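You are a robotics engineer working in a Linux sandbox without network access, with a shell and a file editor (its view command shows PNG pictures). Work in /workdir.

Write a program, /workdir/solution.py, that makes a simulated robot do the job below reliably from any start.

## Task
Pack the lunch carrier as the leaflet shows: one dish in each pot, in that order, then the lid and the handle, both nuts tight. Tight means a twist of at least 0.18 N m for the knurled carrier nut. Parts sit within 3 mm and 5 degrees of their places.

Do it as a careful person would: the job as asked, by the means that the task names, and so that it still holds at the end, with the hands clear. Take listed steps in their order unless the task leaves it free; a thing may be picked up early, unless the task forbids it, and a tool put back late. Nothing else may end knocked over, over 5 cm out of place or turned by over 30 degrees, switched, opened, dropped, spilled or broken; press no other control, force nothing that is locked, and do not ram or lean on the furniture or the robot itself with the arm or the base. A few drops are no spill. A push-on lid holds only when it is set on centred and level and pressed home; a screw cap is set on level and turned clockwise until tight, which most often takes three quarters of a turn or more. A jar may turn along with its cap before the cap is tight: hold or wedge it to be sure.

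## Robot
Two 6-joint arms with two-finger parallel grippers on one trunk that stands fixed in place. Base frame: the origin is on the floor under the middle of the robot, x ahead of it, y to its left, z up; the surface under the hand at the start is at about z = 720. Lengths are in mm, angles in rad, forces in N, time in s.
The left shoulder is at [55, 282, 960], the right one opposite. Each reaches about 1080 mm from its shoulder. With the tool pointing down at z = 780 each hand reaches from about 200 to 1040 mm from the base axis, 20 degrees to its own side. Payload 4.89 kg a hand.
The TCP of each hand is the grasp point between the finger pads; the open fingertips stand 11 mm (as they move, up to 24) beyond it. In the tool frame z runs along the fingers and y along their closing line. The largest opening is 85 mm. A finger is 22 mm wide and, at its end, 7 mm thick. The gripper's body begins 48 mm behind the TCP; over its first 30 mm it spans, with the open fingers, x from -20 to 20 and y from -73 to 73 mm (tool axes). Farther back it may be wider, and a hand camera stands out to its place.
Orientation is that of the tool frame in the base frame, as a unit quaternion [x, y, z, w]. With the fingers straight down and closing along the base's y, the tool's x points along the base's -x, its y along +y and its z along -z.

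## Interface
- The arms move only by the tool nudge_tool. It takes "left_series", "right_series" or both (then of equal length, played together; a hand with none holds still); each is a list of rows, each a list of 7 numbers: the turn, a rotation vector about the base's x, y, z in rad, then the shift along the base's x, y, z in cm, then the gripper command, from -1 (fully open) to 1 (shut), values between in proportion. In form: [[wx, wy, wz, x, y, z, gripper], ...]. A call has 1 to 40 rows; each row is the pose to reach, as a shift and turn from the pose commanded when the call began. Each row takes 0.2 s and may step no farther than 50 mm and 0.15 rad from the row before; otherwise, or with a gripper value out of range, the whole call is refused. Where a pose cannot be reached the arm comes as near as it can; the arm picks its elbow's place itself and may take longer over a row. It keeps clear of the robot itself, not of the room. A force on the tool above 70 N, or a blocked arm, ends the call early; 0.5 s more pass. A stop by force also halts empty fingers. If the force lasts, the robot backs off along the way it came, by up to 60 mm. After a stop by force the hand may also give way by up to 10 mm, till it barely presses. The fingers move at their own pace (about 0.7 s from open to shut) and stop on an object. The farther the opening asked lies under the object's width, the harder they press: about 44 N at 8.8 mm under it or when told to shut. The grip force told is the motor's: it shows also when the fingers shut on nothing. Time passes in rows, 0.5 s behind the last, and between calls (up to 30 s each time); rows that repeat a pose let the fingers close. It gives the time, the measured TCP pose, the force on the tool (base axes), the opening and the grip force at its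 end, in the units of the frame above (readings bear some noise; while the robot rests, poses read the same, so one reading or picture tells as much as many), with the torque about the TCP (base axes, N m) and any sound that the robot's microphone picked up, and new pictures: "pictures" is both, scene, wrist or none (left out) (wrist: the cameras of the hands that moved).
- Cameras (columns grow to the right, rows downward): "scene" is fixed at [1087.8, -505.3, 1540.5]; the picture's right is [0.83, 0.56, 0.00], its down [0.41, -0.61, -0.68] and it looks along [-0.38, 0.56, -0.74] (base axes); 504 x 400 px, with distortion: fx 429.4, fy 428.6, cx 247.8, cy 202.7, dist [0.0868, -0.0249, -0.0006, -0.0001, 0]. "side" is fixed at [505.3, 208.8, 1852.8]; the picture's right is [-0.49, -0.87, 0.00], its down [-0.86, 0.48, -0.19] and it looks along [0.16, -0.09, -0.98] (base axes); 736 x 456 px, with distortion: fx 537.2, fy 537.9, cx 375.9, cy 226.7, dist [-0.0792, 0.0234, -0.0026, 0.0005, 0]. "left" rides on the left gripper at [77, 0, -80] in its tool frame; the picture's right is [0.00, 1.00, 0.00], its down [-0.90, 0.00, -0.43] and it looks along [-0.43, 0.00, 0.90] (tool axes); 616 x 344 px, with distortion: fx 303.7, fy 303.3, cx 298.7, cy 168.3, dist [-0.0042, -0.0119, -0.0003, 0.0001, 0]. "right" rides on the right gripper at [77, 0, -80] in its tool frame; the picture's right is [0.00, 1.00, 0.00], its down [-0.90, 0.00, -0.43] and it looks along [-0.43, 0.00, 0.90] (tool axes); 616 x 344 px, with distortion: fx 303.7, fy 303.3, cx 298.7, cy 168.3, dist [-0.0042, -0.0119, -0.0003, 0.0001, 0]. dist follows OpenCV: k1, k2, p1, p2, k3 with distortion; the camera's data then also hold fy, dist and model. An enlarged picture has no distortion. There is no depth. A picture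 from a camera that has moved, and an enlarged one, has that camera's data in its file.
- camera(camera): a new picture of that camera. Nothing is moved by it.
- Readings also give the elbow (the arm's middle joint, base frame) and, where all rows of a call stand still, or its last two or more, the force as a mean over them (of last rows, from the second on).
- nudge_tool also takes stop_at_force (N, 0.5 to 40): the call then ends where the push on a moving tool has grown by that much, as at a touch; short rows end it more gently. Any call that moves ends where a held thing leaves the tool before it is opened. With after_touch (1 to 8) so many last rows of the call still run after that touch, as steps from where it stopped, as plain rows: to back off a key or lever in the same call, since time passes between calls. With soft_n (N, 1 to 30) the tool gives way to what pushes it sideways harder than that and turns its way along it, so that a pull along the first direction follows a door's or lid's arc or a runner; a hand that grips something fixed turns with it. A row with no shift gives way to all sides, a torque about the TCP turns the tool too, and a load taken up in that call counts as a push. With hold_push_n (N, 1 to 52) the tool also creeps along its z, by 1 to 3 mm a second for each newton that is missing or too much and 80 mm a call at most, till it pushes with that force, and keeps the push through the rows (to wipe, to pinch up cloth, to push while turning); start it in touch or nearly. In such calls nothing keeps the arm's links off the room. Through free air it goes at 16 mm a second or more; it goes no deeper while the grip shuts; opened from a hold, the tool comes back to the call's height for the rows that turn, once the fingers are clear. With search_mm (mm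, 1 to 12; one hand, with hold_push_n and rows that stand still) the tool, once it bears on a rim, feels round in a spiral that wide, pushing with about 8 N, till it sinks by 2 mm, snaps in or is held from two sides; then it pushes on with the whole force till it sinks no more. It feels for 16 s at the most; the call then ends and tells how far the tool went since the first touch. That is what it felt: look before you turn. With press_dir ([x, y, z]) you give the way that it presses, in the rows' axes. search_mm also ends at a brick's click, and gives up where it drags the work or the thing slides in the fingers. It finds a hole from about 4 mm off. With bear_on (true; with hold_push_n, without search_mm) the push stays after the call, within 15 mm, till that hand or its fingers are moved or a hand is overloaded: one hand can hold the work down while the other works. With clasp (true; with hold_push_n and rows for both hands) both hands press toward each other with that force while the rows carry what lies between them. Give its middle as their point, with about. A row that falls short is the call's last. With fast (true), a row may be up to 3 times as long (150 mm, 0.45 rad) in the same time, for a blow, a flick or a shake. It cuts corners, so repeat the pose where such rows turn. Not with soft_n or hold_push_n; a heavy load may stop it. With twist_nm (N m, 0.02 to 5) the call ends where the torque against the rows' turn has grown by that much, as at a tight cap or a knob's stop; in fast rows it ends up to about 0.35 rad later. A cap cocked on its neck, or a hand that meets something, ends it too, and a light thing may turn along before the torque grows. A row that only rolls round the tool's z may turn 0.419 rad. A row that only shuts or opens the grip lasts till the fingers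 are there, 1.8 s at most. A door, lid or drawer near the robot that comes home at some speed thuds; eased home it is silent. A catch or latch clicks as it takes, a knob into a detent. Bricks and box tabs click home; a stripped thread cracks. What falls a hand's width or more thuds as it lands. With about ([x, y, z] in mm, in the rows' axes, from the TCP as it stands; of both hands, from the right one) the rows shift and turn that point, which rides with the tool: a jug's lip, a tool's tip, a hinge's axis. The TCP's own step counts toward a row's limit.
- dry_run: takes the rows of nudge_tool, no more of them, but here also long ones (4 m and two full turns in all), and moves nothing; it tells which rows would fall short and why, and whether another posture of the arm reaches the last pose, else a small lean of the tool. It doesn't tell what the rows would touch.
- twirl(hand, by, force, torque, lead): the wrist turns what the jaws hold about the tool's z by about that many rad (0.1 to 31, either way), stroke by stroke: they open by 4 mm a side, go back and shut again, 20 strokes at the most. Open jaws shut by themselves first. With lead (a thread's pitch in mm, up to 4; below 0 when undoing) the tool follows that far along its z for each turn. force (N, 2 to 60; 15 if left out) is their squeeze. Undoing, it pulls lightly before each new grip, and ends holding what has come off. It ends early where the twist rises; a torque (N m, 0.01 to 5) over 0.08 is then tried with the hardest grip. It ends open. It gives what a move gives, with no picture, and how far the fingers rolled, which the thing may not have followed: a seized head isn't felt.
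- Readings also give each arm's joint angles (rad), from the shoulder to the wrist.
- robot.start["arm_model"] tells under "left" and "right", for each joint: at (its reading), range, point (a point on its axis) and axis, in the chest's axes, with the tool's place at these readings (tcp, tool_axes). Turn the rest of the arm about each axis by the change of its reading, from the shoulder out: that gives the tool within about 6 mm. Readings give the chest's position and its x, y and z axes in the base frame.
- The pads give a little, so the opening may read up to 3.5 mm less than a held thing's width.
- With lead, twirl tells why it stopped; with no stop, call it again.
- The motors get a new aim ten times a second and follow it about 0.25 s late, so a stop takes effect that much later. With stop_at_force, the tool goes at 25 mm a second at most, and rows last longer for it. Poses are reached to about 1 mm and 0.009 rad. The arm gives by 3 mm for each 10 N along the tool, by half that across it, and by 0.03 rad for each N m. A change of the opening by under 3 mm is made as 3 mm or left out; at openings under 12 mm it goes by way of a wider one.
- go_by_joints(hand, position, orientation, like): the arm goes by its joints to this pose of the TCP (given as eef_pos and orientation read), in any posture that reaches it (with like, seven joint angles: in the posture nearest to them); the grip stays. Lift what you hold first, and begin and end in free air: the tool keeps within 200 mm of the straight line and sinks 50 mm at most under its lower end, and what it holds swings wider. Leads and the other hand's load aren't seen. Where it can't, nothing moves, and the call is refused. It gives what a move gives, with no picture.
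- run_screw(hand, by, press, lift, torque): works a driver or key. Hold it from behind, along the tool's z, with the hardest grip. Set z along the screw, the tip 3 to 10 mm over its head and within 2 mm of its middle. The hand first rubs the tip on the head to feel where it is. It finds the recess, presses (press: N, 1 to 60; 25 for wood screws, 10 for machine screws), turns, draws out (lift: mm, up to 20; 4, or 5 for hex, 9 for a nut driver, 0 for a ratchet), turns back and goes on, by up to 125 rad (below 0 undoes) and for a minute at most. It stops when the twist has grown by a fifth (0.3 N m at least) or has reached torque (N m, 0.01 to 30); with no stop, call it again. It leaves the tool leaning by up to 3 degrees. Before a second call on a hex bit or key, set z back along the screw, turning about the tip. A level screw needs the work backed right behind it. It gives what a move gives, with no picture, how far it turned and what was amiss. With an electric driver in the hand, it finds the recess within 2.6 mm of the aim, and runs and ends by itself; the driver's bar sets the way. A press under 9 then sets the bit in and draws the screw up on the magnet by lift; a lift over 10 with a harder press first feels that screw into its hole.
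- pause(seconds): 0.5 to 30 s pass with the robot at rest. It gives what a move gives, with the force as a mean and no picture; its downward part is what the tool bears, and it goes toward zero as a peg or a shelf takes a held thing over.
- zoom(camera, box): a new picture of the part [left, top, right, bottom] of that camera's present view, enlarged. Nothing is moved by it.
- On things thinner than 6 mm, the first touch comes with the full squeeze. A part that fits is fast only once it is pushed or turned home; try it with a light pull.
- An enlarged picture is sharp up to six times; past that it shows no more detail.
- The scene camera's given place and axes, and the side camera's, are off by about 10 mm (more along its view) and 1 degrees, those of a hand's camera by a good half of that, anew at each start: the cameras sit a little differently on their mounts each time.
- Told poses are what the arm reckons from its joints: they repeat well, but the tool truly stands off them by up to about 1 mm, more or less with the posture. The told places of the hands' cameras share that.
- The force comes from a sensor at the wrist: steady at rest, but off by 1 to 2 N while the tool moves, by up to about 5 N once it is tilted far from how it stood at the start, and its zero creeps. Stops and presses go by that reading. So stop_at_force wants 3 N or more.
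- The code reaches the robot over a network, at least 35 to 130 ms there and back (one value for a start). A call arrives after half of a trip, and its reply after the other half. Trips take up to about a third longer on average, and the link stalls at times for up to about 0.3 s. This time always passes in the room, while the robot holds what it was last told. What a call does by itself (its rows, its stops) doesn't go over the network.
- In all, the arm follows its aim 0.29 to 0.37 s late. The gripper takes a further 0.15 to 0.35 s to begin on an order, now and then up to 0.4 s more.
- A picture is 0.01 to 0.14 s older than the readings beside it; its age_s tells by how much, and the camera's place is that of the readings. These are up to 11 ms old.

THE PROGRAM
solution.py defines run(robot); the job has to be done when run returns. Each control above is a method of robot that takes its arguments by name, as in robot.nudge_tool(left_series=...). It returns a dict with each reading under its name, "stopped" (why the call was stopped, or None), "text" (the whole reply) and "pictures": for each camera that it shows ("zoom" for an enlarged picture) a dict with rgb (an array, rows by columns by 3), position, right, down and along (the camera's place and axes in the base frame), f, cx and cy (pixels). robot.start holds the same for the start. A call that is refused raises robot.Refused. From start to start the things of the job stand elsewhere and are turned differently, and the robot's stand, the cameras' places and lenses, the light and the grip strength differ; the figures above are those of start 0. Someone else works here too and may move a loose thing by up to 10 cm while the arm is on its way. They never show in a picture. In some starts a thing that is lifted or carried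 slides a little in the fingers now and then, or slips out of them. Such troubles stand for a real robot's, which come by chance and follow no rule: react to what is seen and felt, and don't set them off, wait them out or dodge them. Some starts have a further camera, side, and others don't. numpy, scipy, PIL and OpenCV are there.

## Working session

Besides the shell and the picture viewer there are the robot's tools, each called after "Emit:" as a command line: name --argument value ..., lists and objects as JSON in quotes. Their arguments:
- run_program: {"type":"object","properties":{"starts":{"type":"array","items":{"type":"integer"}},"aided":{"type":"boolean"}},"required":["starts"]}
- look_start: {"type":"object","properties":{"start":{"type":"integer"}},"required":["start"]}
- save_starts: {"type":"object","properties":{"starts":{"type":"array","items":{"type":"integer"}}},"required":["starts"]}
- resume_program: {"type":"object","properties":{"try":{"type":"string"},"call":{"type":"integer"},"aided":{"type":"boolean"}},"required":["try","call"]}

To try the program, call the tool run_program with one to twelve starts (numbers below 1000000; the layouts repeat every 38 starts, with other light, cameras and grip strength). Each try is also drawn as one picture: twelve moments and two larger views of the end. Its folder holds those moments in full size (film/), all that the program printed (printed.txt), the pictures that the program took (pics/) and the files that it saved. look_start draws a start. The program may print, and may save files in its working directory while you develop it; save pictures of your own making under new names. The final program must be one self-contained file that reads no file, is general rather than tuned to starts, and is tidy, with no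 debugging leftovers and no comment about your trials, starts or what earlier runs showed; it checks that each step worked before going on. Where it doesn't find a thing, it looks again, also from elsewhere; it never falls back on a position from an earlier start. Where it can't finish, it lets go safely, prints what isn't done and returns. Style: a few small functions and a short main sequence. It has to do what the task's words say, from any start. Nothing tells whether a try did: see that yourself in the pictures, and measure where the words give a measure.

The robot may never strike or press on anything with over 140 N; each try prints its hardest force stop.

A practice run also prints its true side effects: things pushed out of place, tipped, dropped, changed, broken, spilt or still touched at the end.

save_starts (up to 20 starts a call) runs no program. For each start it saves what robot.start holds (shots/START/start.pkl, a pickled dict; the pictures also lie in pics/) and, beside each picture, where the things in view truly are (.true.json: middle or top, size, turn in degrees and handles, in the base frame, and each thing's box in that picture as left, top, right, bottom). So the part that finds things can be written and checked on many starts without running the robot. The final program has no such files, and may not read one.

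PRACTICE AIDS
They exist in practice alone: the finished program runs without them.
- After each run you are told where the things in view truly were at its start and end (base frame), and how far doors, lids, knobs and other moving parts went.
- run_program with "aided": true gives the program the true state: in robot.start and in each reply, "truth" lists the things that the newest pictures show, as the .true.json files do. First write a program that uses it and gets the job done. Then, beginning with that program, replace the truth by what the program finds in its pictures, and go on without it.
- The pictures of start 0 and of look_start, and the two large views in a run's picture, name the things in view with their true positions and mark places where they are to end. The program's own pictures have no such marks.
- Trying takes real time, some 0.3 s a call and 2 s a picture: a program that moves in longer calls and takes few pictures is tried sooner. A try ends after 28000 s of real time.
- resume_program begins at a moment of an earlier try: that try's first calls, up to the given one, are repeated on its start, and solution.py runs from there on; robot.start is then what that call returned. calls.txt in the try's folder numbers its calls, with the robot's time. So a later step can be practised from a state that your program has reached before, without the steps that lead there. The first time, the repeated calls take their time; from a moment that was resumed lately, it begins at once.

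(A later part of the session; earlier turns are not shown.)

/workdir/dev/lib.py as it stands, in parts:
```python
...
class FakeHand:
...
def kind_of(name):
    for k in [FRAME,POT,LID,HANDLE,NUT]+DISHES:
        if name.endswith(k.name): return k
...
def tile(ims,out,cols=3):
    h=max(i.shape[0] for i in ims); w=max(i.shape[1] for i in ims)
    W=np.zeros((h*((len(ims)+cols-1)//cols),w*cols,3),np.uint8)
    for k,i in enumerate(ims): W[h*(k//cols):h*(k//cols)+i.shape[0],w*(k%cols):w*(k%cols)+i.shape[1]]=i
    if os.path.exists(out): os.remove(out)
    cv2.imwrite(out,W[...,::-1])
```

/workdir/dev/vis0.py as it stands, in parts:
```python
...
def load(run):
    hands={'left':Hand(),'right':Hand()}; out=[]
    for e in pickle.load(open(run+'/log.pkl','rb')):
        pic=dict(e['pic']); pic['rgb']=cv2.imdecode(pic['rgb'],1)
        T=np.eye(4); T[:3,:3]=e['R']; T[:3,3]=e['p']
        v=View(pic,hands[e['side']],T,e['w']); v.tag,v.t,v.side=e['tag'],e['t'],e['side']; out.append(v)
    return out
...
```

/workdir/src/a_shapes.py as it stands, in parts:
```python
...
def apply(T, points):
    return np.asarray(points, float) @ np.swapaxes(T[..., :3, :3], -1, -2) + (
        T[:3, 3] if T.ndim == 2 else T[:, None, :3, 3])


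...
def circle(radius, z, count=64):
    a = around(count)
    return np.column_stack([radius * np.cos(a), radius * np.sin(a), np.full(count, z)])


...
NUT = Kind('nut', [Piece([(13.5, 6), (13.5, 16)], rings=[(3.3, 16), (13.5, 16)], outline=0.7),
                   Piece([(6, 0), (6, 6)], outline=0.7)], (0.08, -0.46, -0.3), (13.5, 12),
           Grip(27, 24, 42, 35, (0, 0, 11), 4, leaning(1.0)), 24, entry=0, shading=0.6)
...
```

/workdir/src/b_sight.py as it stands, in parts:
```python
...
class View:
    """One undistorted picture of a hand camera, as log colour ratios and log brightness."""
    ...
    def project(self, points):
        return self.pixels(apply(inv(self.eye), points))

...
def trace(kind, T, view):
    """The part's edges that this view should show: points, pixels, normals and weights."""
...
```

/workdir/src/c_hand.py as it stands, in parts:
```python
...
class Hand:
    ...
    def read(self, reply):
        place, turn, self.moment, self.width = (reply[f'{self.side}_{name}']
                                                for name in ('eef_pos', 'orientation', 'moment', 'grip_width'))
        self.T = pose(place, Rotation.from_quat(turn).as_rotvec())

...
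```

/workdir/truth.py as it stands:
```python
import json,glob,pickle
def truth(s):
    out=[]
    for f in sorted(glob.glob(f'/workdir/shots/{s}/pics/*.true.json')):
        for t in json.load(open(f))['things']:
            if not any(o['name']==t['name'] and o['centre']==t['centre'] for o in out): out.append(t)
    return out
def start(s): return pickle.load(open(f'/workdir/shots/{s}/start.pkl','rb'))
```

```bash
cd /workdir && sed 's/np.float64//g' runs/005_start0/printed.txt | grep -v "^    " | cut -c1-170 | head -70; grep -h "gf" runs/012_start*/printed.txt runs/015_start*/log.txt | grep "corn\|patty\|tub\|flan" | cut -c18-90; grep -h "load \['\(corn\|pork\|sauce\|flan\)" runs/012_start*/printed.txt runs/015_start*/log.txt | cut -c18-190
```

```text
down left t 12.3 [566.9 238.2 773.7] F [-0.6  0.1  0.7] M [-0.01 -0.08  0.02] w 29.2 gf 0.0 None ["left joints allow a turn about the tool's z of: [1.571, -4.363]"]
grip left t 14.8 [566.9 238.2 773.7] F [-0.3  0.1  0.6] M [-0.05 -0.07 -0.01] w 4.8 gf 41.5 None ["left joints allow a turn about the tool's z of: [1.571, -4.363]"]
lift left t 17.2 [566.4 237.9 960.1] F [-0.4  0.3 -1.3] M [-0.05  0.02  0.  ] w 4.8 gf 41.5 None ["left joints allow a turn about the tool's z of: [1.571, -4.363]"]
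above left t 19.7 [696.   68.2 934.6] F [-0.2 -0.3 -0.9] M [0.05 0.03 0.  ] w 4.8 gf 40.7 None ["left joints allow a turn about the tool's z of: [1.745, -4.189]"]
in left t 22.4 [696.1  68.2 920.8] F [ 0.2 -0.8 -0.2] M [0.1  0.09 0.  ] w 4.8 gf 40.6 stopped in row 10 (left hand): the force on the tool changed by as much as was aske
seat left t 23.7 [696.3  67.8 919.1] F [ 0.5 -0.6 -1.1] M [0.08 0.15 0.02] w 4.8 gf 40.9 stopped in row 3 (left hand): the force on the tool changed by as much as was ask
corn right t 39.1 [ 707.  -240.4  757.7] F [ 0.  -0.1  0.3] M [0.01 0.   0.04] w 72.4 gf 0.1 None ["right joints allow a turn about the tool's z of: [2.967, -3.142]"]
w62.0 right t 41.3 [ 707.  -240.3  757.7] F [-0.1 -0.2  0.3] M [ 0.02 -0.02  0.04] w 61.9 gf 0.1 None ["right joints allow a turn about the tool's z of: [2.967, -3.142]"]
w58.5 right t 43.1 [ 707.  -240.4  757.7] F [ 0.1 -0.1  0.6] M [0.01 0.02 0.04] w 58.1 gf 0.1 None ["right joints allow a turn about the tool's z of: [2.967, -3.142]"]
w55.3 right t 44.8 [ 707.  -240.4  757.8] F [ 0.1 -0.1  0.4] M [0.   0.02 0.03] w 55.1 gf 0.3 None ["right joints allow a turn about the tool's z of: [2.967, -3.142]"]
w52.0 right t 47.0 [ 707.  -240.3  758.1] F [ 0.2 -0.2  1. ] M [0.02 0.02 0.03] w 51.7 gf 1.1 None ["right joints allow a turn about the tool's z of: [2.967, -3.142]"]
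lift right t 48.5 [ 706.8 -240.5  769.2] F [ 0.3 -0.3 -1.4] M [0.06 0.04 0.  ] w 51.7 gf 0.4 None ["right joints allow a turn about the tool's z of: [2.967, -3.142]"]
patty right t 59.6 [ 764.9 -319.6  759.4] F [0.2 0.1 1. ] M [-0.01  0.03  0.03] w 68.7 gf 0.0 None ["right joints allow a turn about the tool's z of: [2.967, -2.967]"]
w60.0 right t 61.8 [ 765.  -319.6  759.5] F [0.3 0.3 0.5] M [-0.04  0.04  0.03] w 59.5 gf 0.1 None ["right joints allow a turn about the tool's z of: [2.967, -2.967]"]
w56.5 right t 63.5 [ 765.  -319.6  759.5] F [0.4 0.4 0.7] M [-0.06  0.06  0.04] w 56.8 gf 0.0 None ["right joints allow a turn about the tool's z of: [2.967, -2.967]"]
w53.3 right t 65.3 [ 765.  -319.6  759.5] F [0.4 0.3 1. ] M [-0.06  0.05  0.04] w 52.7 gf 1.1 None ["right joints allow a turn about the tool's z of: [2.967, -2.967]"]
w50.0 right t 67.5 [ 765.  -319.6  759.7] F [0.2 0.3 1.8] M [-0.04  0.01  0.04] w 51.3 gf 3.4 None ["right joints allow a turn about the tool's z of: [2.967, -2.967]"]
lift right t 69.0 [ 765.2 -319.7  770.3] F [ 0.  -0.1 -0.8] M [ 0.02 -0.02  0.02] w 50.7 gf 3.6 None ["right joints allow a turn about the tool's z of: [2.967, -2.967]"]
green right t 85.4 [ 603.  -225.7  764.3] F [ 0.3 -0.9  1.4] M [0.11 0.01 0.02] w 64.3 gf 0.1 None ["right joints allow a turn about the tool's z of: [2.793, -3.142]"]
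w55.0 right t 87.5 [ 603.  -225.7  764.4] F [ 0.1 -0.7  1.3] M [ 0.1  -0.02  0.02] w 54.7 gf 0.0 None ["right joints allow a turn about the tool's z of: [2.793, -3.142]"]
w51.5 right t 89.3 [ 603.  -225.7  764.4] F [ 0.  -0.6  1.4] M [ 0.09 -0.03  0.01] w 51.7 gf 0.1 None ["right joints allow a turn about the tool's z of: [2.793, -3.142]"]
w48.3 right t 91.1 [ 603.  -225.7  764.4] F [ 0.1 -0.9  1.4] M [ 0.11 -0.02  0.02] w 48.3 gf 2.2 None ["right joints allow a turn about the tool's z of: [2.793, -3.142]"]
lift right t 92.6 [ 602.8 -225.6  774.6] F [ 0.5 -0.1 -0.7] M [0.01 0.08 0.  ] w 48.3 gf 1.8 None ["right joints allow a turn about the tool's z of: [2.793, -3.142]"]
flan right t 108.9 [ 597.1 -304.8  762.3] F [0.5 0.2 1.2] M [-0.02  0.08  0.03] w 70.0 gf 0.0 None ["right joints allow a turn about the tool's z of: [2.967, -2.967]"]
w60.0 right t 111.0 [ 597.1 -304.8  762.3] F [0.3 0.1 0.9] M [-0.01  0.04  0.04] w 59.8 gf 0.1 None ["right joints allow a turn about the tool's z of: [2.967, -2.967]"]
w56.5 right t 112.8 [ 597.1 -304.8  762.3] F [0.1 0.2 0.6] M [-0.03  0.    0.03] w 56.1 gf 0.1 None ["right joints allow a turn about the tool's z of: [2.967, -2.967]"]
w53.3 right t 114.6 [ 597.1 -304.8  762.3] F [0.5 0.2 0.8] M [-0.04  0.07  0.04] w 53.0 gf 0.1 None ["right joints allow a turn about the tool's z of: [2.967, -2.967]"]
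w50.0 right t 116.8 [ 597.1 -304.8  762.5] F [0.4 0.2 1.5] M [-0.03  0.04  0.03] w 50.0 gf 1.3 None ["right joints allow a turn about the tool's z of: [2.967, -2.967]"]
lift right t 118.4 [ 596.9 -304.6  773.3] F [ 0.4 -0.1 -0.5] M [0.02 0.05 0.01] w 49.6 gf 1.1 None ["right joints allow a turn about the tool's z of: [2.967, -2.967]"]
   release corn cake [ 0.57  0.32 12.51] gf 0.8
   release pork patty [ 0.1   0.25 45.7 ] gf 2.9
   release sauce tub [-0.12  0.4  80.81] gf 3.1
    release flan [  0.34   0.7  114.4 ] gf 1.0
    release corn cake [ 0.71  0.44 12.44] gf 2.6
    release pork patty [-0.42  0.18 45.23] gf 3.8
    release sauce tub [ 0.09  0.41 80.24] gf 1.4
   release corn cake [ 0.31 -0.07 12.19] gf 2.3
   release pork patty [ 0.32 -0.08 46.18] gf 3.9
    release sauce tub [-0.05  0.21 80.11] gf 2.9
    release flan [ -0.29   0.16 114.03] gf 1.4
   release corn cake [920.3  159.99 727.96] gf 0.5
   release corn cake [920.93 159.32 727.5 ] gf 0.0
   release corn cake [921.02 159.66 727.1 ] gf 0.1
    release corn cake [921.2  159.11 726.97] gf 0.2
    release corn cake [920.24 159.68 727.11] gf 0.1
    release corn cake [ 686.37 -325.4   732.88] gf 3.4
    release corn cake [ 685.41 -324.18  733.06] gf 3.5
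    release corn cake [ 0.03  0.3  12.55] gf 2.3
    release pork patty [ 0.48  0.44 46.34] gf 2.5
    release sauce tub [ 0.11 -0.22 79.79] gf 2.0
    release flan [  0.24  -0.14 113.93] gf 1.2
   release corn cake [-0.08  0.54 12.51] gf 1.2
   release pork patty [-0.14  0.26 46.05] gf 2.7
   release sauce tub [-0.4  -0.37 80.42] gf 1.6
    release flan [  0.9   -0.05 114.77] gf 0.9
   load ['corn cake 0.80', 'frame 0.95'] w 50.7 d [ 1.56  0.06 -3.01] [-0. -0. -0.] frame d [-0.49 -0.07] |  [ 1.8 -0.1 -4.2] yaw 0.0 tilt 0.1 |  [-0.3  1.4 -0. ] yaw 0.5 ti
   load ['pork patty 0.91', 'frame 0.92'] w 51.7 d [ 1.48 -0.39 -1.29] [-0. -0. -0.] frame d [ 0.24 -0.34] |  [ 1.5  2.6 -4.7] yaw 0.0 tilt 0.1 |  [ 0.2  1.3 -0.2] yaw 0.4 t
   load ['sauce tub 0.54', 'frame 0.90'] w 48.3 d [0.3  0.15 0.01] [-0. -0.  0.] frame d [ 0.41 -0.39] |  [ 0.9  1.2 -1. ] yaw 0.0 tilt -8.9 |  [ 0.3  0.1 -0.4] yaw 0.6 tilt
    load ['flan 0.57', 'frame 0.92'] w 50.0 d [ 1.09  1.97 -1.46] [-0.  0. -0.] frame d [-0.2  -0.04] |  [ 0.8  3.2 -2. ] yaw 0.0 tilt -5.8 |  [-0.1  0.7  0.2] yaw 0.1 tilt 
    load ['corn cake 0.71', 'frame 0.88'] w 49.6 d [-5.71 -0.39 -3.15] [ 0. -0.  0.] frame d [-0.79 -0.13] |  [-1.3  1.7 -6.5] yaw 0.0 tilt -4.6 |  [-0.5  0.3 -0.6] yaw 0.3 
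    load ['pork patty 0.95', 'frame 0.89'] w 50.8 d [ 3.95  0.89 -2.56] [-0. -0.  0.] frame d [-0.37 -0.21] |  [ 2.7  3.2 -5.2] yaw 0.0 tilt 0.1 |  [ 0.  -0.4  0.8] yaw 0.2 
    load ['sauce tub 0.90', 'frame 0.92'] w 47.9 d [ 0.98  0.06 -0.88] [ 0.  0. -0.] frame d [ 0.17 -0.19] |  [ 1.7  1.3 -1.5] yaw 0.0 tilt 0.2 |  [ 1.  -0.1  1. ] yaw 0.6 t
   load ['corn cake 0.75', 'frame 0.91'] w 50.3 d [ 1.63  0.51 -1.93] [-0. -0.  0.] frame d [ 0.09 -0.39] |  [ 1.5  0.8 -3.3] yaw 0.0 tilt -0.8 |  [ 0.3  0.1 -0.8] yaw 0.3 t
   load ['pork patty 0.94', 'frame 0.85'] w 51.2 d [ 2.37  0.62 -1.99] [-0. -0. -0.] frame d [-0.91  0.53] |  [ 2.7  1.2 -5.3] yaw 0.0 tilt 0.3 |  [ 0.3  0.1 -0.8] yaw 0.1 t
    load ['sauce tub 0.97', 'frame 0.84'] w 47.9 d [ 1.06 -0.92 -0.94] [-0.  0.  0.] frame d [-0.57  0.1 ] |  [ 2.7  0.6 -2.7] yaw 0.0 tilt 0.2 |  [ 0.4 -0.3 -0.4] yaw 0.1 t
    load ['flan 0.59', 'frame 0.87'] w 49.1 d [ 0.67  1.15 -0.99] [-0. -0. -0.] frame d [-0.18  0.34] |  [ 0.3  1.  -1.1] yaw 0.0 tilt -6.6 |  [ 0.7 -0.1 -0.4] yaw 0.1 tilt 
    load ['corn cake 0.69', 'frame 0.91'] w 50.4 d [-0.81  2.28 -0.32] [ 0. -0. -0.] frame d [-0.13 -0.28] |  [-2.8  0.5  0.4] yaw 0.0 tilt -5.7 |  [-0.9  0.1  1.1] yaw 0.5 
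    load ['pork patty 0.92', 'frame 0.89'] w 51.2 d [ 4.06  1.37 -2.71] [0. 0. 0.] frame d [-0.01  0.23] |  [ 2.   2.9 -4.1] yaw 0.0 tilt 0.4 |  [-1.2  0.4  1.8] yaw 0.4 til
    load ['sauce tub 0.92', 'frame 0.90'] w 48.0 d [ 2.52  0.56 -1.65] [ 0.  0. -0.] frame d [-0.   -0.18] |  [ 0.9  1.5 -1.8] yaw 0.0 tilt 0.3 |  [-1.1  0.1  1.3] yaw 0.6 t
    load ['flan 0.66', 'frame 0.94'] w 49.6 d [ 3.6  -0.05 -3.36] [-0. -0.  0.] frame d [-0.02 -0.16] |  [ 2.8 -1.  -2.2] yaw 0.0 tilt 0.2 |  [-1.1  0.1  1.5] yaw 0.5 tilt 0
   load ['corn cake 0.78', 'frame 0.96'] w 50.8 d [ 1.86  0.21 -2.84] [ 0. -0. -0.] frame d [-0.22  0.02] |  [ 1.9  2.3 -4.6] yaw 0.0 tilt 0.2 |  [0.2 0.1 0. ] yaw -0.1 tilt
   load ['pork patty 0.91', 'frame 0.96'] w 51.5 d [ 3.33 -1.59 -2.31] [0. 0. 0.] frame d [0.22 0.25] |  [ 3.3  3.2 -5.6] yaw 0.0 tilt 0.0 |  [0.5 0.3 0.1] yaw -0.0 tilt 0.0
   load ['sauce tub 0.85', 'frame 0.93'] w 48.0 d [ 1.23 -0.15 -0.27] [ 0.  0. -0.] frame d [0.3  0.17] |  [ 2.6  1.8 -1.9] yaw 0.0 tilt 0.1 |  [ 0.7  0.3 -0.2] yaw 0.1 tilt
    load ['flan 0.58', 'frame 0.94'] w 49.5 d [ 2.96 -1.01 -1.48] [-0. -0. -0.] frame d [0.08 0.34] |  [ 3.8  1.2 -3.4] yaw 0.0 tilt -1.6 |  [0.8 0.  0.2] yaw 0.2 tilt 0.0
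```

```bash
cd /workdir && cat >> dev/lib.py <<'EOF'
def loadlog(run):
    L=pickle.load(open('/workdir/runs/'+run+'/log.pkl','rb')); cache={}
    def view(n,mount,hidden):
        pic=dict(L['pix'][n]); pic['rgb']=cv2.imdecode(pic['rgb'],1)
        h=FakeHand(); h.T,h.width,h.mount,h.side=pic['T'],pic['width'],mount,pic['side']
        v=View(pic,h); v.rgb=pic['rgb']; v.hidden_by=hidden; v.n=n; return v
    for e in L['log']:
        e['get']=lambda e=e:[view(*x) for x in e['views']]; e['run']=run; e['K']=kind_of(e['kind']); e['n']=e['views'][-1][0]
        ts=[t for t in e['truth'] if t['name'].endswith(e['kind'])]
        e['t']=min(ts,key=lambda t:norm(apply(e['T'],e['K'].middle)-t['centre'])) if ts else None
    return L['log']
def crop(kind,T,v,size=400,marks=True,pad=1.35):
    p=v.project(apply(T,kind.points)); c=(p.max(0)+p.min(0))/2; r=(p.max(0)-p.min(0)).max()/2*pad; k=size/2/r
    im=cv2.warpAffine(v.rgb,np.array([[k,0,size/2-k*c[0]],[0,k,size/2-k*c[1]]]),(size,size),flags=cv2.INTER_CUBIC)
    if marks:
        for q in trace(kind,T,v)[1]: cv2.circle(im,tuple(np.round(((q-c)*k+size/2)*16).astype(int)),20,(255,0,255),-1,cv2.LINE_AA,4)
    return im
EOF
cat > dev/t8.py <<'EOF'
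exec(open('/workdir/dev/lib.py').read())
L=loadlog('015_start2'); ims=[]
for n in (669,737,758):
    e=[e for e in L if e['kind']=='nut' and e['tag']=='check_load' and abs(e['n']-n)<3][-1]; ims.append(crop(NUT,e['T'],e['get']()[0]))
e=[e for e in L if e['kind']=='nut' and e['tag']=='measure'][-1]; ims+= [crop(NUT,e['T'],v) for v in e['get']()]
e=[e for e in L if e['kind']=='nut' and e['tag']=='take'][0]; ims.append(crop(NUT,e['T'],e['get']()[-1]))
tile(ims,'/tmp/a.png',3)
EOF
python dev/t8.py
```

```text
(no output)
```

View /tmp/a.png

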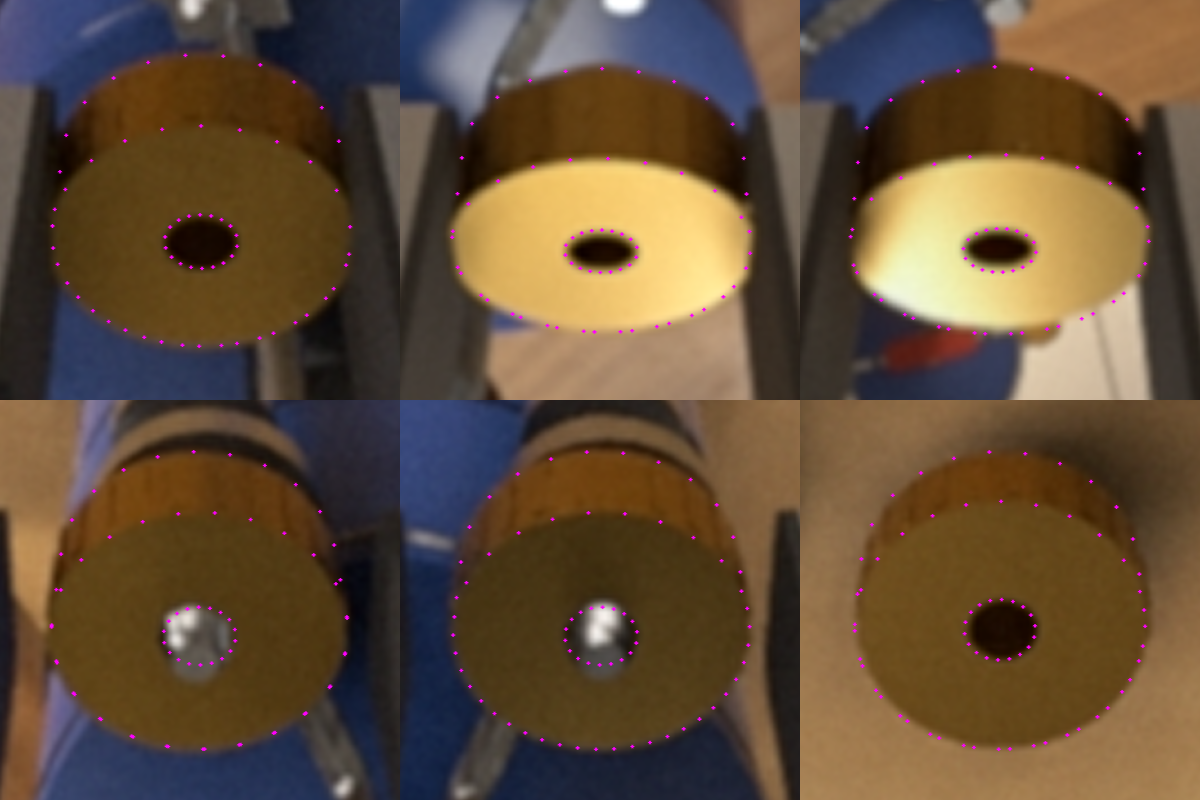

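```bash
cd /workdir && wc -l src/*.py && cat src/a_shapes.py
```

```text
  281 src/a_shapes.py
  245 src/b_sight.py
  144 src/c_hand.py
  334 src/d_job.py
  130 src/e_nuts.py
   24 src/f_main.py
 1158 total
"""Packs the lunch carrier: four pots with a dish in each, the lid, the handle and two nuts.

The parts are found by colour and measured by fitting their shapes to the edges in the hand
cameras' pictures. Lengths are in mm and angles in rad; a pose is a 4 x 4 matrix.
"""
import math
from dataclasses import dataclass
from functools import lru_cache
from itertools import islice

import cv2
import numpy as np
from numpy.linalg import inv, norm
from scipy.optimize import least_squares
from scipy.spatial.transform import Rotation

X, Y, Z = np.eye(3)


class Trouble(Exception):
    """A step did not work, and may be tried again."""


class GiveUp(Exception):
    """The job cannot be finished."""


# ---------------------------------------------------------------- geometry

def pose(place=(0, 0, 0), turn=(0, 0, 0)):
    T = np.eye(4)
    T[:3, :3] = Rotation.from_rotvec(turn).as_matrix()
    T[:3, 3] = place
    return T


def turned(angle, axis=Z):
    return pose(turn=angle * axis)


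def apply(T, points):
    return np.asarray(points, float) @ np.swapaxes(T[..., :3, :3], -1, -2) + (
        T[:3, 3] if T.ndim == 2 else T[:, None, :3, 3])


def unit(v):
    return v / np.maximum(norm(v, axis=-1, keepdims=True), 1e-9)


def rotvec(T):
    return Rotation.from_matrix(T[:3, :3]).as_rotvec()


def swing(a, b):
    """The shortest turn from direction a to direction b."""
    return unit(np.cross(a, b)) * math.acos(np.clip(a @ b, -1, 1))


def tilt(T):
    return math.acos(np.clip(T[2, 2], -1, 1))


def heading(T):
    return math.atan2(T[1, 0] - T[0, 1], T[0, 0] + T[1, 1])


def levelled(T):
    return pose(T[:3, 3], swing(T[:3, 2], Z)) @ pose(turn=rotvec(T))


def raised(T, height):
    return pose(height * Z) @ T


def distance(a, b):
    return norm(a[:3, 3] - b[:3, 3])


def around(count):
    return (np.arange(count) - count // 2) * math.tau / count


def circle(radius, z, count=64):
    a = around(count)
    return np.column_stack([radius * np.cos(a), radius * np.sin(a), np.full(count, z)])


class Piece:
    """A convex body of revolution, given by its (radius, height) profile, perhaps with a bore.

    rings are the circles that show on its top. outline tells how far its outline can be trusted
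    to show: the flanks of polished pieces mirror the table.
    """

    def __init__(self, profile, at=(0, 0, 0), axis=Z, bore=0, rings=(), outline=0):
        self.T = pose(at, swing(Z, unit(np.array(axis, float))))
        radii, heights = zip(*profile)
        self.tube = np.r_[inv(self.T).ravel(), bore or -1, max(radii), min(heights), max(heights)]
        self.skin = apply(self.T, np.vstack([circle(r, z) for r, z in profile]))
        self.rings = [apply(self.T, circle(r, z)) for r, z in rings]
        self.outline = outline


def rod(start, end, radius, **more):
    line = np.subtract(end, start)
    return Piece([(radius, 0), (radius, norm(line))], start, line, **more)


def tubes(pieces, T):
    """The pieces at pose T as plain tubes, one a row: base-to-tube matrix, radii and heights."""
    rows = np.array([piece.tube for piece in pieces])
    rows[:, :16] = (rows[:, :16].reshape(-1, 4, 4) @ inv(T)).reshape(-1, 16)
    return rows


def blocked(solids, eye, points):
    """For each tube and point, whether the tube stands between the point and the eye."""
    frames, (bore, radius, low, high) = solids[:, :16].reshape(-1, 4, 4), solids[:, 16:].T[..., None]
    a = apply(frames, points)
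    d = apply(frames, [eye]) - a + 1e-9
    first, last = np.clip(np.sort([(low + 0.3 - a[..., 2]) / d[..., 2],
                                   (high - 0.3 - a[..., 2]) / d[..., 2]], axis=0), 0, 1)
    aa, ad, dd = (p[..., 0] * q[..., 0] + p[..., 1] * q[..., 1] for p, q in ((a, a), (a, d), (d, d)))
    r0, r1, least = (np.sqrt(abs(aa + 2 * t * ad + t * t * dd))
                     for t in (first, last, np.clip(-ad / dd, first, last)))
    return (last > first) & (least < radius - 0.3) & (np.maximum(r0, r1) > bore + 0.3)


def clearance(solids, points):
    """The least distance from any of the points to any of the tubes."""
    frames, (bore, radius, low, high) = solids[:, :16].reshape(-1, 4, 4), solids[:, 16:].T[..., None]
    a = apply(frames, points)
    r, z = np.hypot(a[..., 0], a[..., 1]), a[..., 2]
    return np.maximum(np.maximum(r - radius, bore - r), np.maximum(low - z, z - high)).min(initial=99)


# ---------------------------------------------------------------- the parts

BOARD = 730                     # about the height of what the parts stand on
DOWN = turned(math.pi, Y)       # fingers straight down, the camera on the robot's side
ROD_X, ROD_TOP = 68, 171.5      # the frame's rods; each part's x runs through its two ears
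POT_SEAT, POT_STEP, POT_FLOOR, LID_SEAT, HANDLE_SEAT = 6, 34, 6, 142, 150
NUT_START, NUT_SEAT, NUT_PITCH = 160, 153.5, 1.0


def fingertip(width):
    """How far the fingertips stand beyond the TCP at this opening."""
    return 24 - 57.15 * (0.9948 - math.sqrt(1 - (width / 114.3 - 0.102) ** 2))


@dataclass
class Grip:
    width: float        # of what is between the fingers
    squeeze: float      # the opening to ask for
    wide: float         # the opening to come with
    loose: float        # the opening to let go with
    point: tuple        # where the pads meet the part
    bite: float         # how far the fingertips reach past that point
    ways: list          # turns of the whole grasp: (about the part's axis, of the hand, lean, its axis)

    def pose(self, swivel, spin, lean, axis):
        """The tool's pose in the part's frame."""
        return (turned(swivel) @ pose(self.point + 5 * abs(math.sin(lean)) * Z) @ turned(spin) @ turned(lean, axis)
                @ DOWN @ pose((self.bite - fingertip(self.width)) * Z))


@dataclass(eq=False)
class Kind:
    name: str
    pieces: list        # its origin is the middle of its foot
    colour: tuple       # log red/green, log blue/green and log brightness, against the wood
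    patch: tuple        # radius and height of the patch that has this colour
    grip: Grip
    spins: int          # in how many ways, turned about its axis, it may be taken and put down
    entry: float = None     # the height at which a rod enters it
    shading: float = 1      # how much brightness counts in its edges, beside colour

    def __post_init__(self):
        self.points = np.vstack([piece.skin[::4] for piece in self.pieces])
        self.middle = Z * self.points[:, 2].max() / 2
        self.radius = norm(self.points - self.middle, axis=1).max()
        self.eared = self.spins <= 2


def ears(radius, top, tab):
    return [piece for side in (1, -1) for piece in (
        Piece([(radius, top - 4), (radius, top)], side * ROD_X * X, bore=4, rings=[(radius, top), (4, top)]),
        Piece([(6.5, top - 4), (6.5, top + 1)], side * tab * X))]


def leaning(most, swivels=(0,), spins=(0,), axis=Y):
    leans = sorted({side * lean for lean in (0, 0.1, 0.2, 0.3, 0.45, 0.6, 0.8, 1) for side in (1, -1) if lean <= most})
    return [(swivel, spin, lean, axis) for lean in leans for swivel in swivels for spin in spins]


def dish(name, pieces, colour, width, squeeze, height, bite):
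    return Kind(name, pieces, colour, (width / 2 - 1, 20),
                Grip(width, squeeze, width + 16, width + 6, (0, 0, height), bite, leaning(1.0)), 24, shading=0.35)


FRAME = Kind('frame', [Piece([(58, 0), (58, 6)], rings=[(58, 6)])] + [piece for s in (1, -1) for piece in (
    rod((s * ROD_X, 0, 6), (s * ROD_X, 0, 150), 2.85, outline=1),
    Piece([(3.05, 150), (3.05, ROD_TOP - 1), (2.2, ROD_TOP)], s * ROD_X * X, outline=1),
    Piece([(11, 0), (11, 7)], s * 60 * X))], (-0.2, 0.32, 0.2), (58, 6), None, 1)
POT = Kind('pot', [Piece([(54.35, 34), (54.35, 38)], bore=50.8, rings=[(54.35, 36.5), (50.8, 36.5)]),
                   Piece([(53.5, 4), (53.5, 34)], bore=51), Piece([(49, 0), (49, 6)])] + ears(9.5, 30, 59),
           (-0.18, 0.26, 0.25), (50, 20),
           Grip(5, 0, 30, 16, (0, 52.3, 28), 8, leaning(0.3, (0, 0.2, -0.2), around(2))), 2, entry=26)
LID = Kind('lid', [Piece([(55, 4), (55, 7)], rings=[(55, 6.7)]), Piece([(49, 0), (49, 4)]),
                   Piece([(11, 18), (11, 26.5), (9.5, 28)], outline=0.5), Piece([(7.5, 7), (7.5, 18)])]
           + ears(9.5, 8, 57), (-0.48, 0.84, -0.25), (55, 8),
           Grip(22, 0, 45, 36, (0, 0, 22), 9, leaning(0.45, spins=[math.pi / 2])), 2, entry=4)
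HANDLE = Kind('handle', [Piece([(7, -31), (8.75, -20), (8.75, 20), (7, 31)], 52.5 * Z, X, outline=1)] + [
    piece for s in (1, -1) for piece in (rod((s * 35, 0, 15), (s * 35, 0, 52), 2.5),
                                         rod((s * 56, 0, 4), (s * 35, 0, 15), 2.5))] + ears(12, 4, 56),
              (0.5, 0.17, -0.43), (14, 55),
              Grip(17.5, 0, 36, 30, (0, 0, 52.5), 14, leaning(0.45, axis=X)), 2, entry=0)
NUT = Kind('nut', [Piece([(13.5, 6), (13.5, 16)], rings=[(3.3, 16), (13.5, 16)], outline=0.7),
                   Piece([(6, 0), (6, 6)], outline=0.7)], (0.08, -0.46, -0.3), (13.5, 12),
           Grip(27, 24, 42, 35, (0, 0, 11), 4, leaning(1.0)), 24, entry=0, shading=0.6)
DISHES = [
    dish('corn cake', [Piece([(24, 0), (27.8, 5), (27.8, 15.3), (24, 20)], outline=1)],
         (-0.14, 0.05, 0.42), 56, 50.5, 11, 6),
    dish('pork patty', [Piece([(23, 0), (26.6, 4), (26.6, 18), (22, 22)], outline=1)],
         (0.17, 0.13, -0.35), 54, 51, 12, 6),
    dish('sauce tub', [Piece([(24.5, 16), (24.5, 22)], outline=1), Piece([(19, 0), (23, 16)], outline=1)],
         (-0.75, -0.13, -0.08), 49, 47.5, 18, 12),
    dish('flan', [Piece([(27, 19), (27, 20)], rings=[(27, 20), (24.1, 20)]), Piece([(21, 0), (25.5, 19)])],
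         (0.15, -0.5, 0.03), 54, 49.5, 18, 12)]


class Part:
    """One thing: its pose is kept relative to what carries it, a hand or the frame, if any."""

    def __init__(self, kind):
        self.kind, self.on, self.local, self.home = kind, None, None, None

    @property
    def known(self):
        return self.local is not None and getattr(self.on, 'known', True)

    @property
    def T(self):
        return self.local if self.on is None else self.on.T @ self.local

    @T.setter
    def T(self, T):
        self.local = T if self.on is None else inv(self.on.T) @ T

    def rest_on(self, carrier):
        T, self.on = self.T, carrier
        self.T = T

    @property
    def middle(self):
        return apply(self.T, self.kind.middle)

    @property
    def points(self):
        return apply(self.T, self.kind.points)


def solids_of(parts):
    return np.vstack([np.empty((0, 20))] + [tubes(part.kind.pieces, part.T) for part in parts])


@lru_cache(maxsize=None)
def gripper(width):
    """The gripper's pieces and points on their surfaces, in the tool frame."""
    tip, bars = fingertip(width), []
    for side in (1, -1):
        for half, out, back, radius in ((11, 4, 4, 4), (11, 5, 12, 5), (11, 6, 21, 6), (11, 7, 31, 7),
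                                        (20, 14, 47, 13)):
            bars.append((np.array([-half, side * (width / 2 + out), tip - back]), 2 * half * X, radius))
        bars.append((np.array([-20, side * (width / 3 + 27), -58]), 40 * X, 18))
    bars += [(np.array([-57, 0, -98]), 157 * X, 25), (-132 * Z, 60 * Z, 38), (-260 * Z, 130 * Z, 46)]
    pieces = [rod(start, start + line, radius) for start, line, radius in bars]
    points = [apply(piece.T, circle(radius, z, max(8, radius)))
              for piece, (_, line, radius) in zip(pieces, bars)
              for z in np.linspace(0, norm(line), int(norm(line) / max(7, radius / 2)) + 1)]
    return pieces, np.vstack(points)
```

```bash
cd /workdir && cat src/b_sight.py
```

```text
# ---------------------------------------------------------------- seeing

WORK_AREA, CELL = ((460, 1080), (-560, 700)), 3     # where parts are looked for, and how finely
GOOD_MATCH, FAIR_MATCH = 0.6, 0.5


def camera_pose(picture):
    axes = Rotation.from_matrix(np.column_stack([picture[k] for k in ('right', 'down', 'along')]))
    return pose(picture['position'], axes.as_rotvec())


class View:
    """One undistorted picture of a hand camera, as log colour ratios and log brightness."""

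    def __init__(self, picture, hand):
        red, green, blue = cv2.split(cv2.GaussianBlur(np.log(picture['rgb'].astype(np.float32) + 12), (0, 0), 1))
        self.colour = cv2.merge([red - green, blue - green, (red + green + blue) / 3])
        self.f, self.centre = picture['f'], np.array([picture['cx'], picture['cy']])
        self.hand, self.told = hand, camera_pose(picture)
        self.hidden_by = self.fingers = tubes(gripper(round(hand.width))[0][:12], hand.T)

    def behind(self, parts):
        """This view, minding what these parts hide."""
        self.hidden_by = np.vstack([self.fingers, solids_of(parts)])
        return self

    @property
    def eye(self):
        return self.told @ self.hand.mount

    def pixels(self, seen):
        return seen[..., :2] / np.maximum(seen[..., 2:], 1) * self.f + self.centre

    def project(self, points):
        return self.pixels(apply(inv(self.eye), points))

    def contains(self, pixels):
        return np.all((pixels > 3) & (pixels < np.array(self.colour.shape[1::-1]) - 4), axis=-1)

    def sample(self, pixels):
        return cv2.remap(self.colour, pixels.astype(np.float32), None, cv2.INTER_LINEAR,
                         borderMode=cv2.BORDER_REPLICATE)


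def contours(kind, M, view):
    """Points on the part's outlines and rings, each with its normal in the picture, weight and piece."""
    eye, found = inv(M)[:3, 3], [np.zeros((0, 7))]
    for index, piece in enumerate(kind.pieces):
        loops = [(ring, 1) for ring in piece.rings if unit(eye - ring[0]) @ piece.T[:3, 2] > 0.15]
        if piece.outline:
            hull = cv2.convexHull(view.pixels(apply(M, piece.skin)).astype(np.float32), returnPoints=False)
            loops.append((piece.skin[hull.ravel()], piece.outline))
        for loop, weight in loops:
            loop = np.vstack([loop, loop[:1]])
            steps = np.diff(view.pixels(apply(M, loop)), axis=0)
            arc = np.r_[0, np.cumsum(norm(steps, axis=1) + 1e-6)]
            count = int(np.clip(arc[-1] / 8, 18, 64))
            at = (np.arange(count) + 0.5) * arc[-1] / count
            found.append(np.column_stack([np.interp(at, arc, column) for column in loop.T] + [
                unit(steps[np.searchsorted(arc, at) - 1]) @ [[0, -1], [1, 0]],
                np.full(count, weight), np.full(count, index)]))
    return np.vstack(found)


def trace(kind, T, view):
    """The part's edges that this view should show: points, pixels, normals and weights."""
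    rows = contours(kind, inv(view.eye) @ T, view)
    points = apply(T, rows[:, :3])
    pixels = view.project(points)
    hidden = blocked(np.vstack([tubes(kind.pieces, T), view.hidden_by]), view.eye[:3, 3], points)
    hidden[rows[:, 6].astype(int), np.arange(len(rows))] = False
    keep = ~hidden.any(axis=0) & view.contains(pixels)
    return rows[keep, :3], pixels[keep], rows[keep, 3:5], rows[keep, 5]


def contrast(kind, step):
    return norm(step * np.float32([1.5, 1.5, kind.shading]), axis=-1)


def nearest_edges(kind, view, pixels, normals, reach):
    """For each point, the offset along its normal of a strong edge near it, and that edge's strength."""
    s = np.arange(-reach - 1, reach + 1.01, 0.5)
    line = pixels[:, None] + s[:, None] * normals[:, None]
    profile = sum(view.sample(line + k * normals[:, None, ::-1] * [1, -1]) for k in (-2, 0, 2)) / 3
    slope, s = contrast(kind, profile[:, 2:] - profile[:, :-2]), s[2:-2]
    before, here, after = slope[:, :-2], slope[:, 1:-1], slope[:, 2:]
    peaks = np.where((here >= before) & (here > after), here, 0)
    best = np.arange(len(pixels)), np.argmax(np.sqrt(peaks) * np.exp(-(s / reach) ** 2), axis=1)
    bend = np.minimum((before - 2 * here + after)[best], -1e-9)
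    return s[best[1]] + np.clip(0.25 * (before - after)[best] / bend, -0.5, 0.5), peaks[best]


def fit(kind, views, T, reaches=(9, 6, 5, 4, 3, 2), free=(1,) * 6, with_mount=False):
    """Moves T, and perhaps the camera's mount, till the part's edges lie on those in the views.

    free tells which turns and shifts of T, in the part's axes, are allowed.
    """
    for reach in reaches:
        stiffness = np.diag(np.where(np.r_[free, [with_mount] * 6], np.tile([40] * 3 + [0.03] * 3, 2), 1e12))
        pull = np.zeros(12)
        for view in views:
            points, pixels, normals, weights = trace(kind, T, view)
            if len(points) < 6:
                continue
            offsets, strengths = nearest_edges(kind, view, pixels, normals, reach)
            M = inv(view.eye) @ T
            seen = apply(M, points)
            g = np.column_stack([normals, -np.sum(normals * seen[:, :2], 1) / seen[:, 2]]) * view.f / seen[:, 2:]
            h = g @ M[:3, :3]
            J = np.hstack([np.cross(points, h), h, -np.cross(seen, g), -g])
            weights = weights * np.minimum(strengths / 0.08, 1) / (1 + (offsets / (0.35 * reach)) ** 2)
            stiffness += J.T @ (J * weights[:, None])
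            pull += J.T @ (weights * offsets)
        step = np.linalg.solve(stiffness, pull)
        T = T @ pose(step[3:6], step[:3])
        if with_mount:
            views[0].hand.mount = views[0].hand.mount @ pose(step[9:], step[6:9])
    return T


def match(kind, views, T):
    """The share of the part's edges that lie on an edge of the picture, in the worst view."""
    shares = []
    for view in views:
        _, pixels, normals, weights = trace(kind, T, view)
        if len(pixels) < 8:
            return 0
        offsets, strengths = nearest_edges(kind, view, pixels, normals, 4)
        shares.append(np.average(np.minimum(strengths / 0.04, 1) / (1 + (offsets / 1.6) ** 4), weights=weights))
    return min(shares)


def best_shift(kind, T, view, reach):
    """The shift in pixels that lays the part's edges best on those of the picture."""
    _, pixels, normals, _ = trace(kind, T, view)
    if len(pixels) < 6:
        return np.zeros(2)
    some, s = slice(None, None, 1 + len(pixels) // 110), np.arange(-reach, reach + 1, 2.0)
    shifts = np.stack(np.meshgrid(s, s), axis=-1).reshape(-1, 1, 2)
    outer, inner = (view.sample(shifts + (pixels + k * normals)[some]) for k in (1.5, -1.5))
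    return shifts[np.argmax(np.minimum(contrast(kind, outer - inner), 0.25).mean(axis=1)), 0]


def align(kind, views, T, reach=48, with_mount=False):
    """A coarse fit from farther off, by shifting only."""
    middle, mount = apply(T, kind.middle), views[0].hand.mount
    aims = [view.project(middle) + best_shift(kind, T, view, reach) for view in views]

    def misses(p):
        change = pose(p[3:6], p[6:] / 100) if with_mount else np.eye(4)
        return np.concatenate([view.pixels(apply(inv(view.eye @ change), middle + p[:3])) - aim
                               for view, aim in zip(views, aims)] + [p * np.repeat([0.2, 0.2, 2], 3)])

    p = least_squares(misses, np.zeros(9)).x
    if with_mount:
        views[0].hand.mount = mount @ pose(p[3:6], p[6:] / 100)
    return pose(p[:3]) @ T


def best_spin(kind, views, T):
    """T turned about its own axis till the ears or rods lie on edges."""
    def evidence(spun):
        total = 0
        for view in views:
            _, pixels, normals, _ = trace(kind, spun, view)
            line = pixels[:, None] + np.array([-2.5, 2.5])[:, None] * normals[:, None]
            ends = view.sample(line) if len(line) else np.zeros((1, 2, 3))
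            total += np.minimum(contrast(kind, ends[:, 1] - ends[:, 0]), 0.25).mean()
        return total
    return max((T @ turned(a / 2) for a in around(72)), key=evidence)


def postures(kind):
    """The ways in which the part may lie, the likeliest first."""
    if kind in (FRAME, HANDLE):
        return [turned(a / 2) for a in around(48 if kind is HANDLE else 12)]
    tilts = {NUT: [0.3, 0.7, 1.1, 1.57], DISHES[2]: [0.4, 0.9, 1.3]}.get(kind, [0.2, 0.45])
    return [np.eye(4)] + [turned(a) @ turned(lean, X) for lean in tilts for a in around(8)]


def nearest_spin(kind, T, wanted):
    """The pose that looks like T and is turned most like the wanted one."""
    angle = heading(inv(T) @ wanted)
    return T @ turned(round(angle / math.pi) * math.pi if kind.eared else angle)


def settle(kind, views, T):
    """The final fit. What seems to stand nearly level is taken to stand level."""
    T = fit(kind, views, T, (4, 3, 2))
    if tilt(T) < (0.13 if kind in DISHES else 0.05):
        T = fit(kind, views, levelled(T), (4, 3, 2, 2), (0, 0, 1, 1, 1, 1))
    return T


def recognise(kind, views, guess):
    """The best pose of such a part near the guess, and how well it matches."""
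    best = fit(kind, views, guess)
    score = match(kind, views, best)
    for posture in [pose(turn=rotvec(guess))] + postures(kind):
        if score > 0.85:
            break
        T = fit(kind, views, align(kind, views, pose(apply(guess, kind.middle)) @ posture @ pose(-kind.middle)))
        if kind.eared and kind is not HANDLE:
            T = fit(kind, views, best_spin(kind, views, T))
        share = match(kind, views, T)
        if share > score + 0.01:
            best, score = T, share
    return settle(kind, views, best), score


def table_map(view, height, area):
    """The picture laid flat on the plane at this height, and where it shows that plane."""
    grid = np.stack(np.meshgrid(*(np.arange(*span, CELL) for span in area), [height], indexing='ij'), axis=-1)[:, :, 0]
    pixels = view.project(grid)
    hidden = blocked(view.fingers, view.eye[:3, 3], grid[::4, ::4].reshape(-1, 3)).any(axis=0)
    hidden = cv2.resize(hidden.reshape(grid[::4, ::4].shape[:2]).astype(np.float32), grid.shape[1::-1])
    return grid, view.sample(pixels), view.contains(pixels) & (hidden == 0)


def wood_colour(views):
    maps = [table_map(view, BOARD, ((600, 950), (-300, 450))) for view in views]
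    colours = np.vstack([colour[shown] for _, colour, shown in maps])
    return np.median(colours[(colours[:, 0] > 0.05) & (colours[:, 1] < -0.1)], axis=0)


def likeness(kind, colours, view):
    spread = np.array([0.07, 0.1, 0.25]) + 0.2 * np.abs(kind.colour)
    return np.exp(-np.sum(((colours - view.hand.wood - kind.colour) / spread) ** 2, axis=-1) / 2)


def sightings(kind, views, foot):
    """Places where such a part's foot may be, by the colour and size of its patch, the best first."""
    radius, height = kind.patch
    r = norm(np.indices((61, 61)) - 30, axis=0) * CELL / radius
    disc, ring = (np.float32(mask / mask.sum()) for mask in (r < 0.85, (r > 1.2) & (r < 1.5)))
    best = 0
    for view in views:
        grid, colours, shown = table_map(view, foot + height, WORK_AREA)
        best = np.maximum(best, cv2.filter2D(np.float32(likeness(kind, colours, view) * shown), -1, disc - ring))
    while best.max() > 0.04:
        near = norm(grid - grid[np.unravel_index(np.argmax(best), best.shape)], axis=-1) < kind.radius
        yield np.average(grid[near], axis=0, weights=np.maximum(best[near] - best.max() / 2, 0)) - height * Z
        best[near] = 0
```

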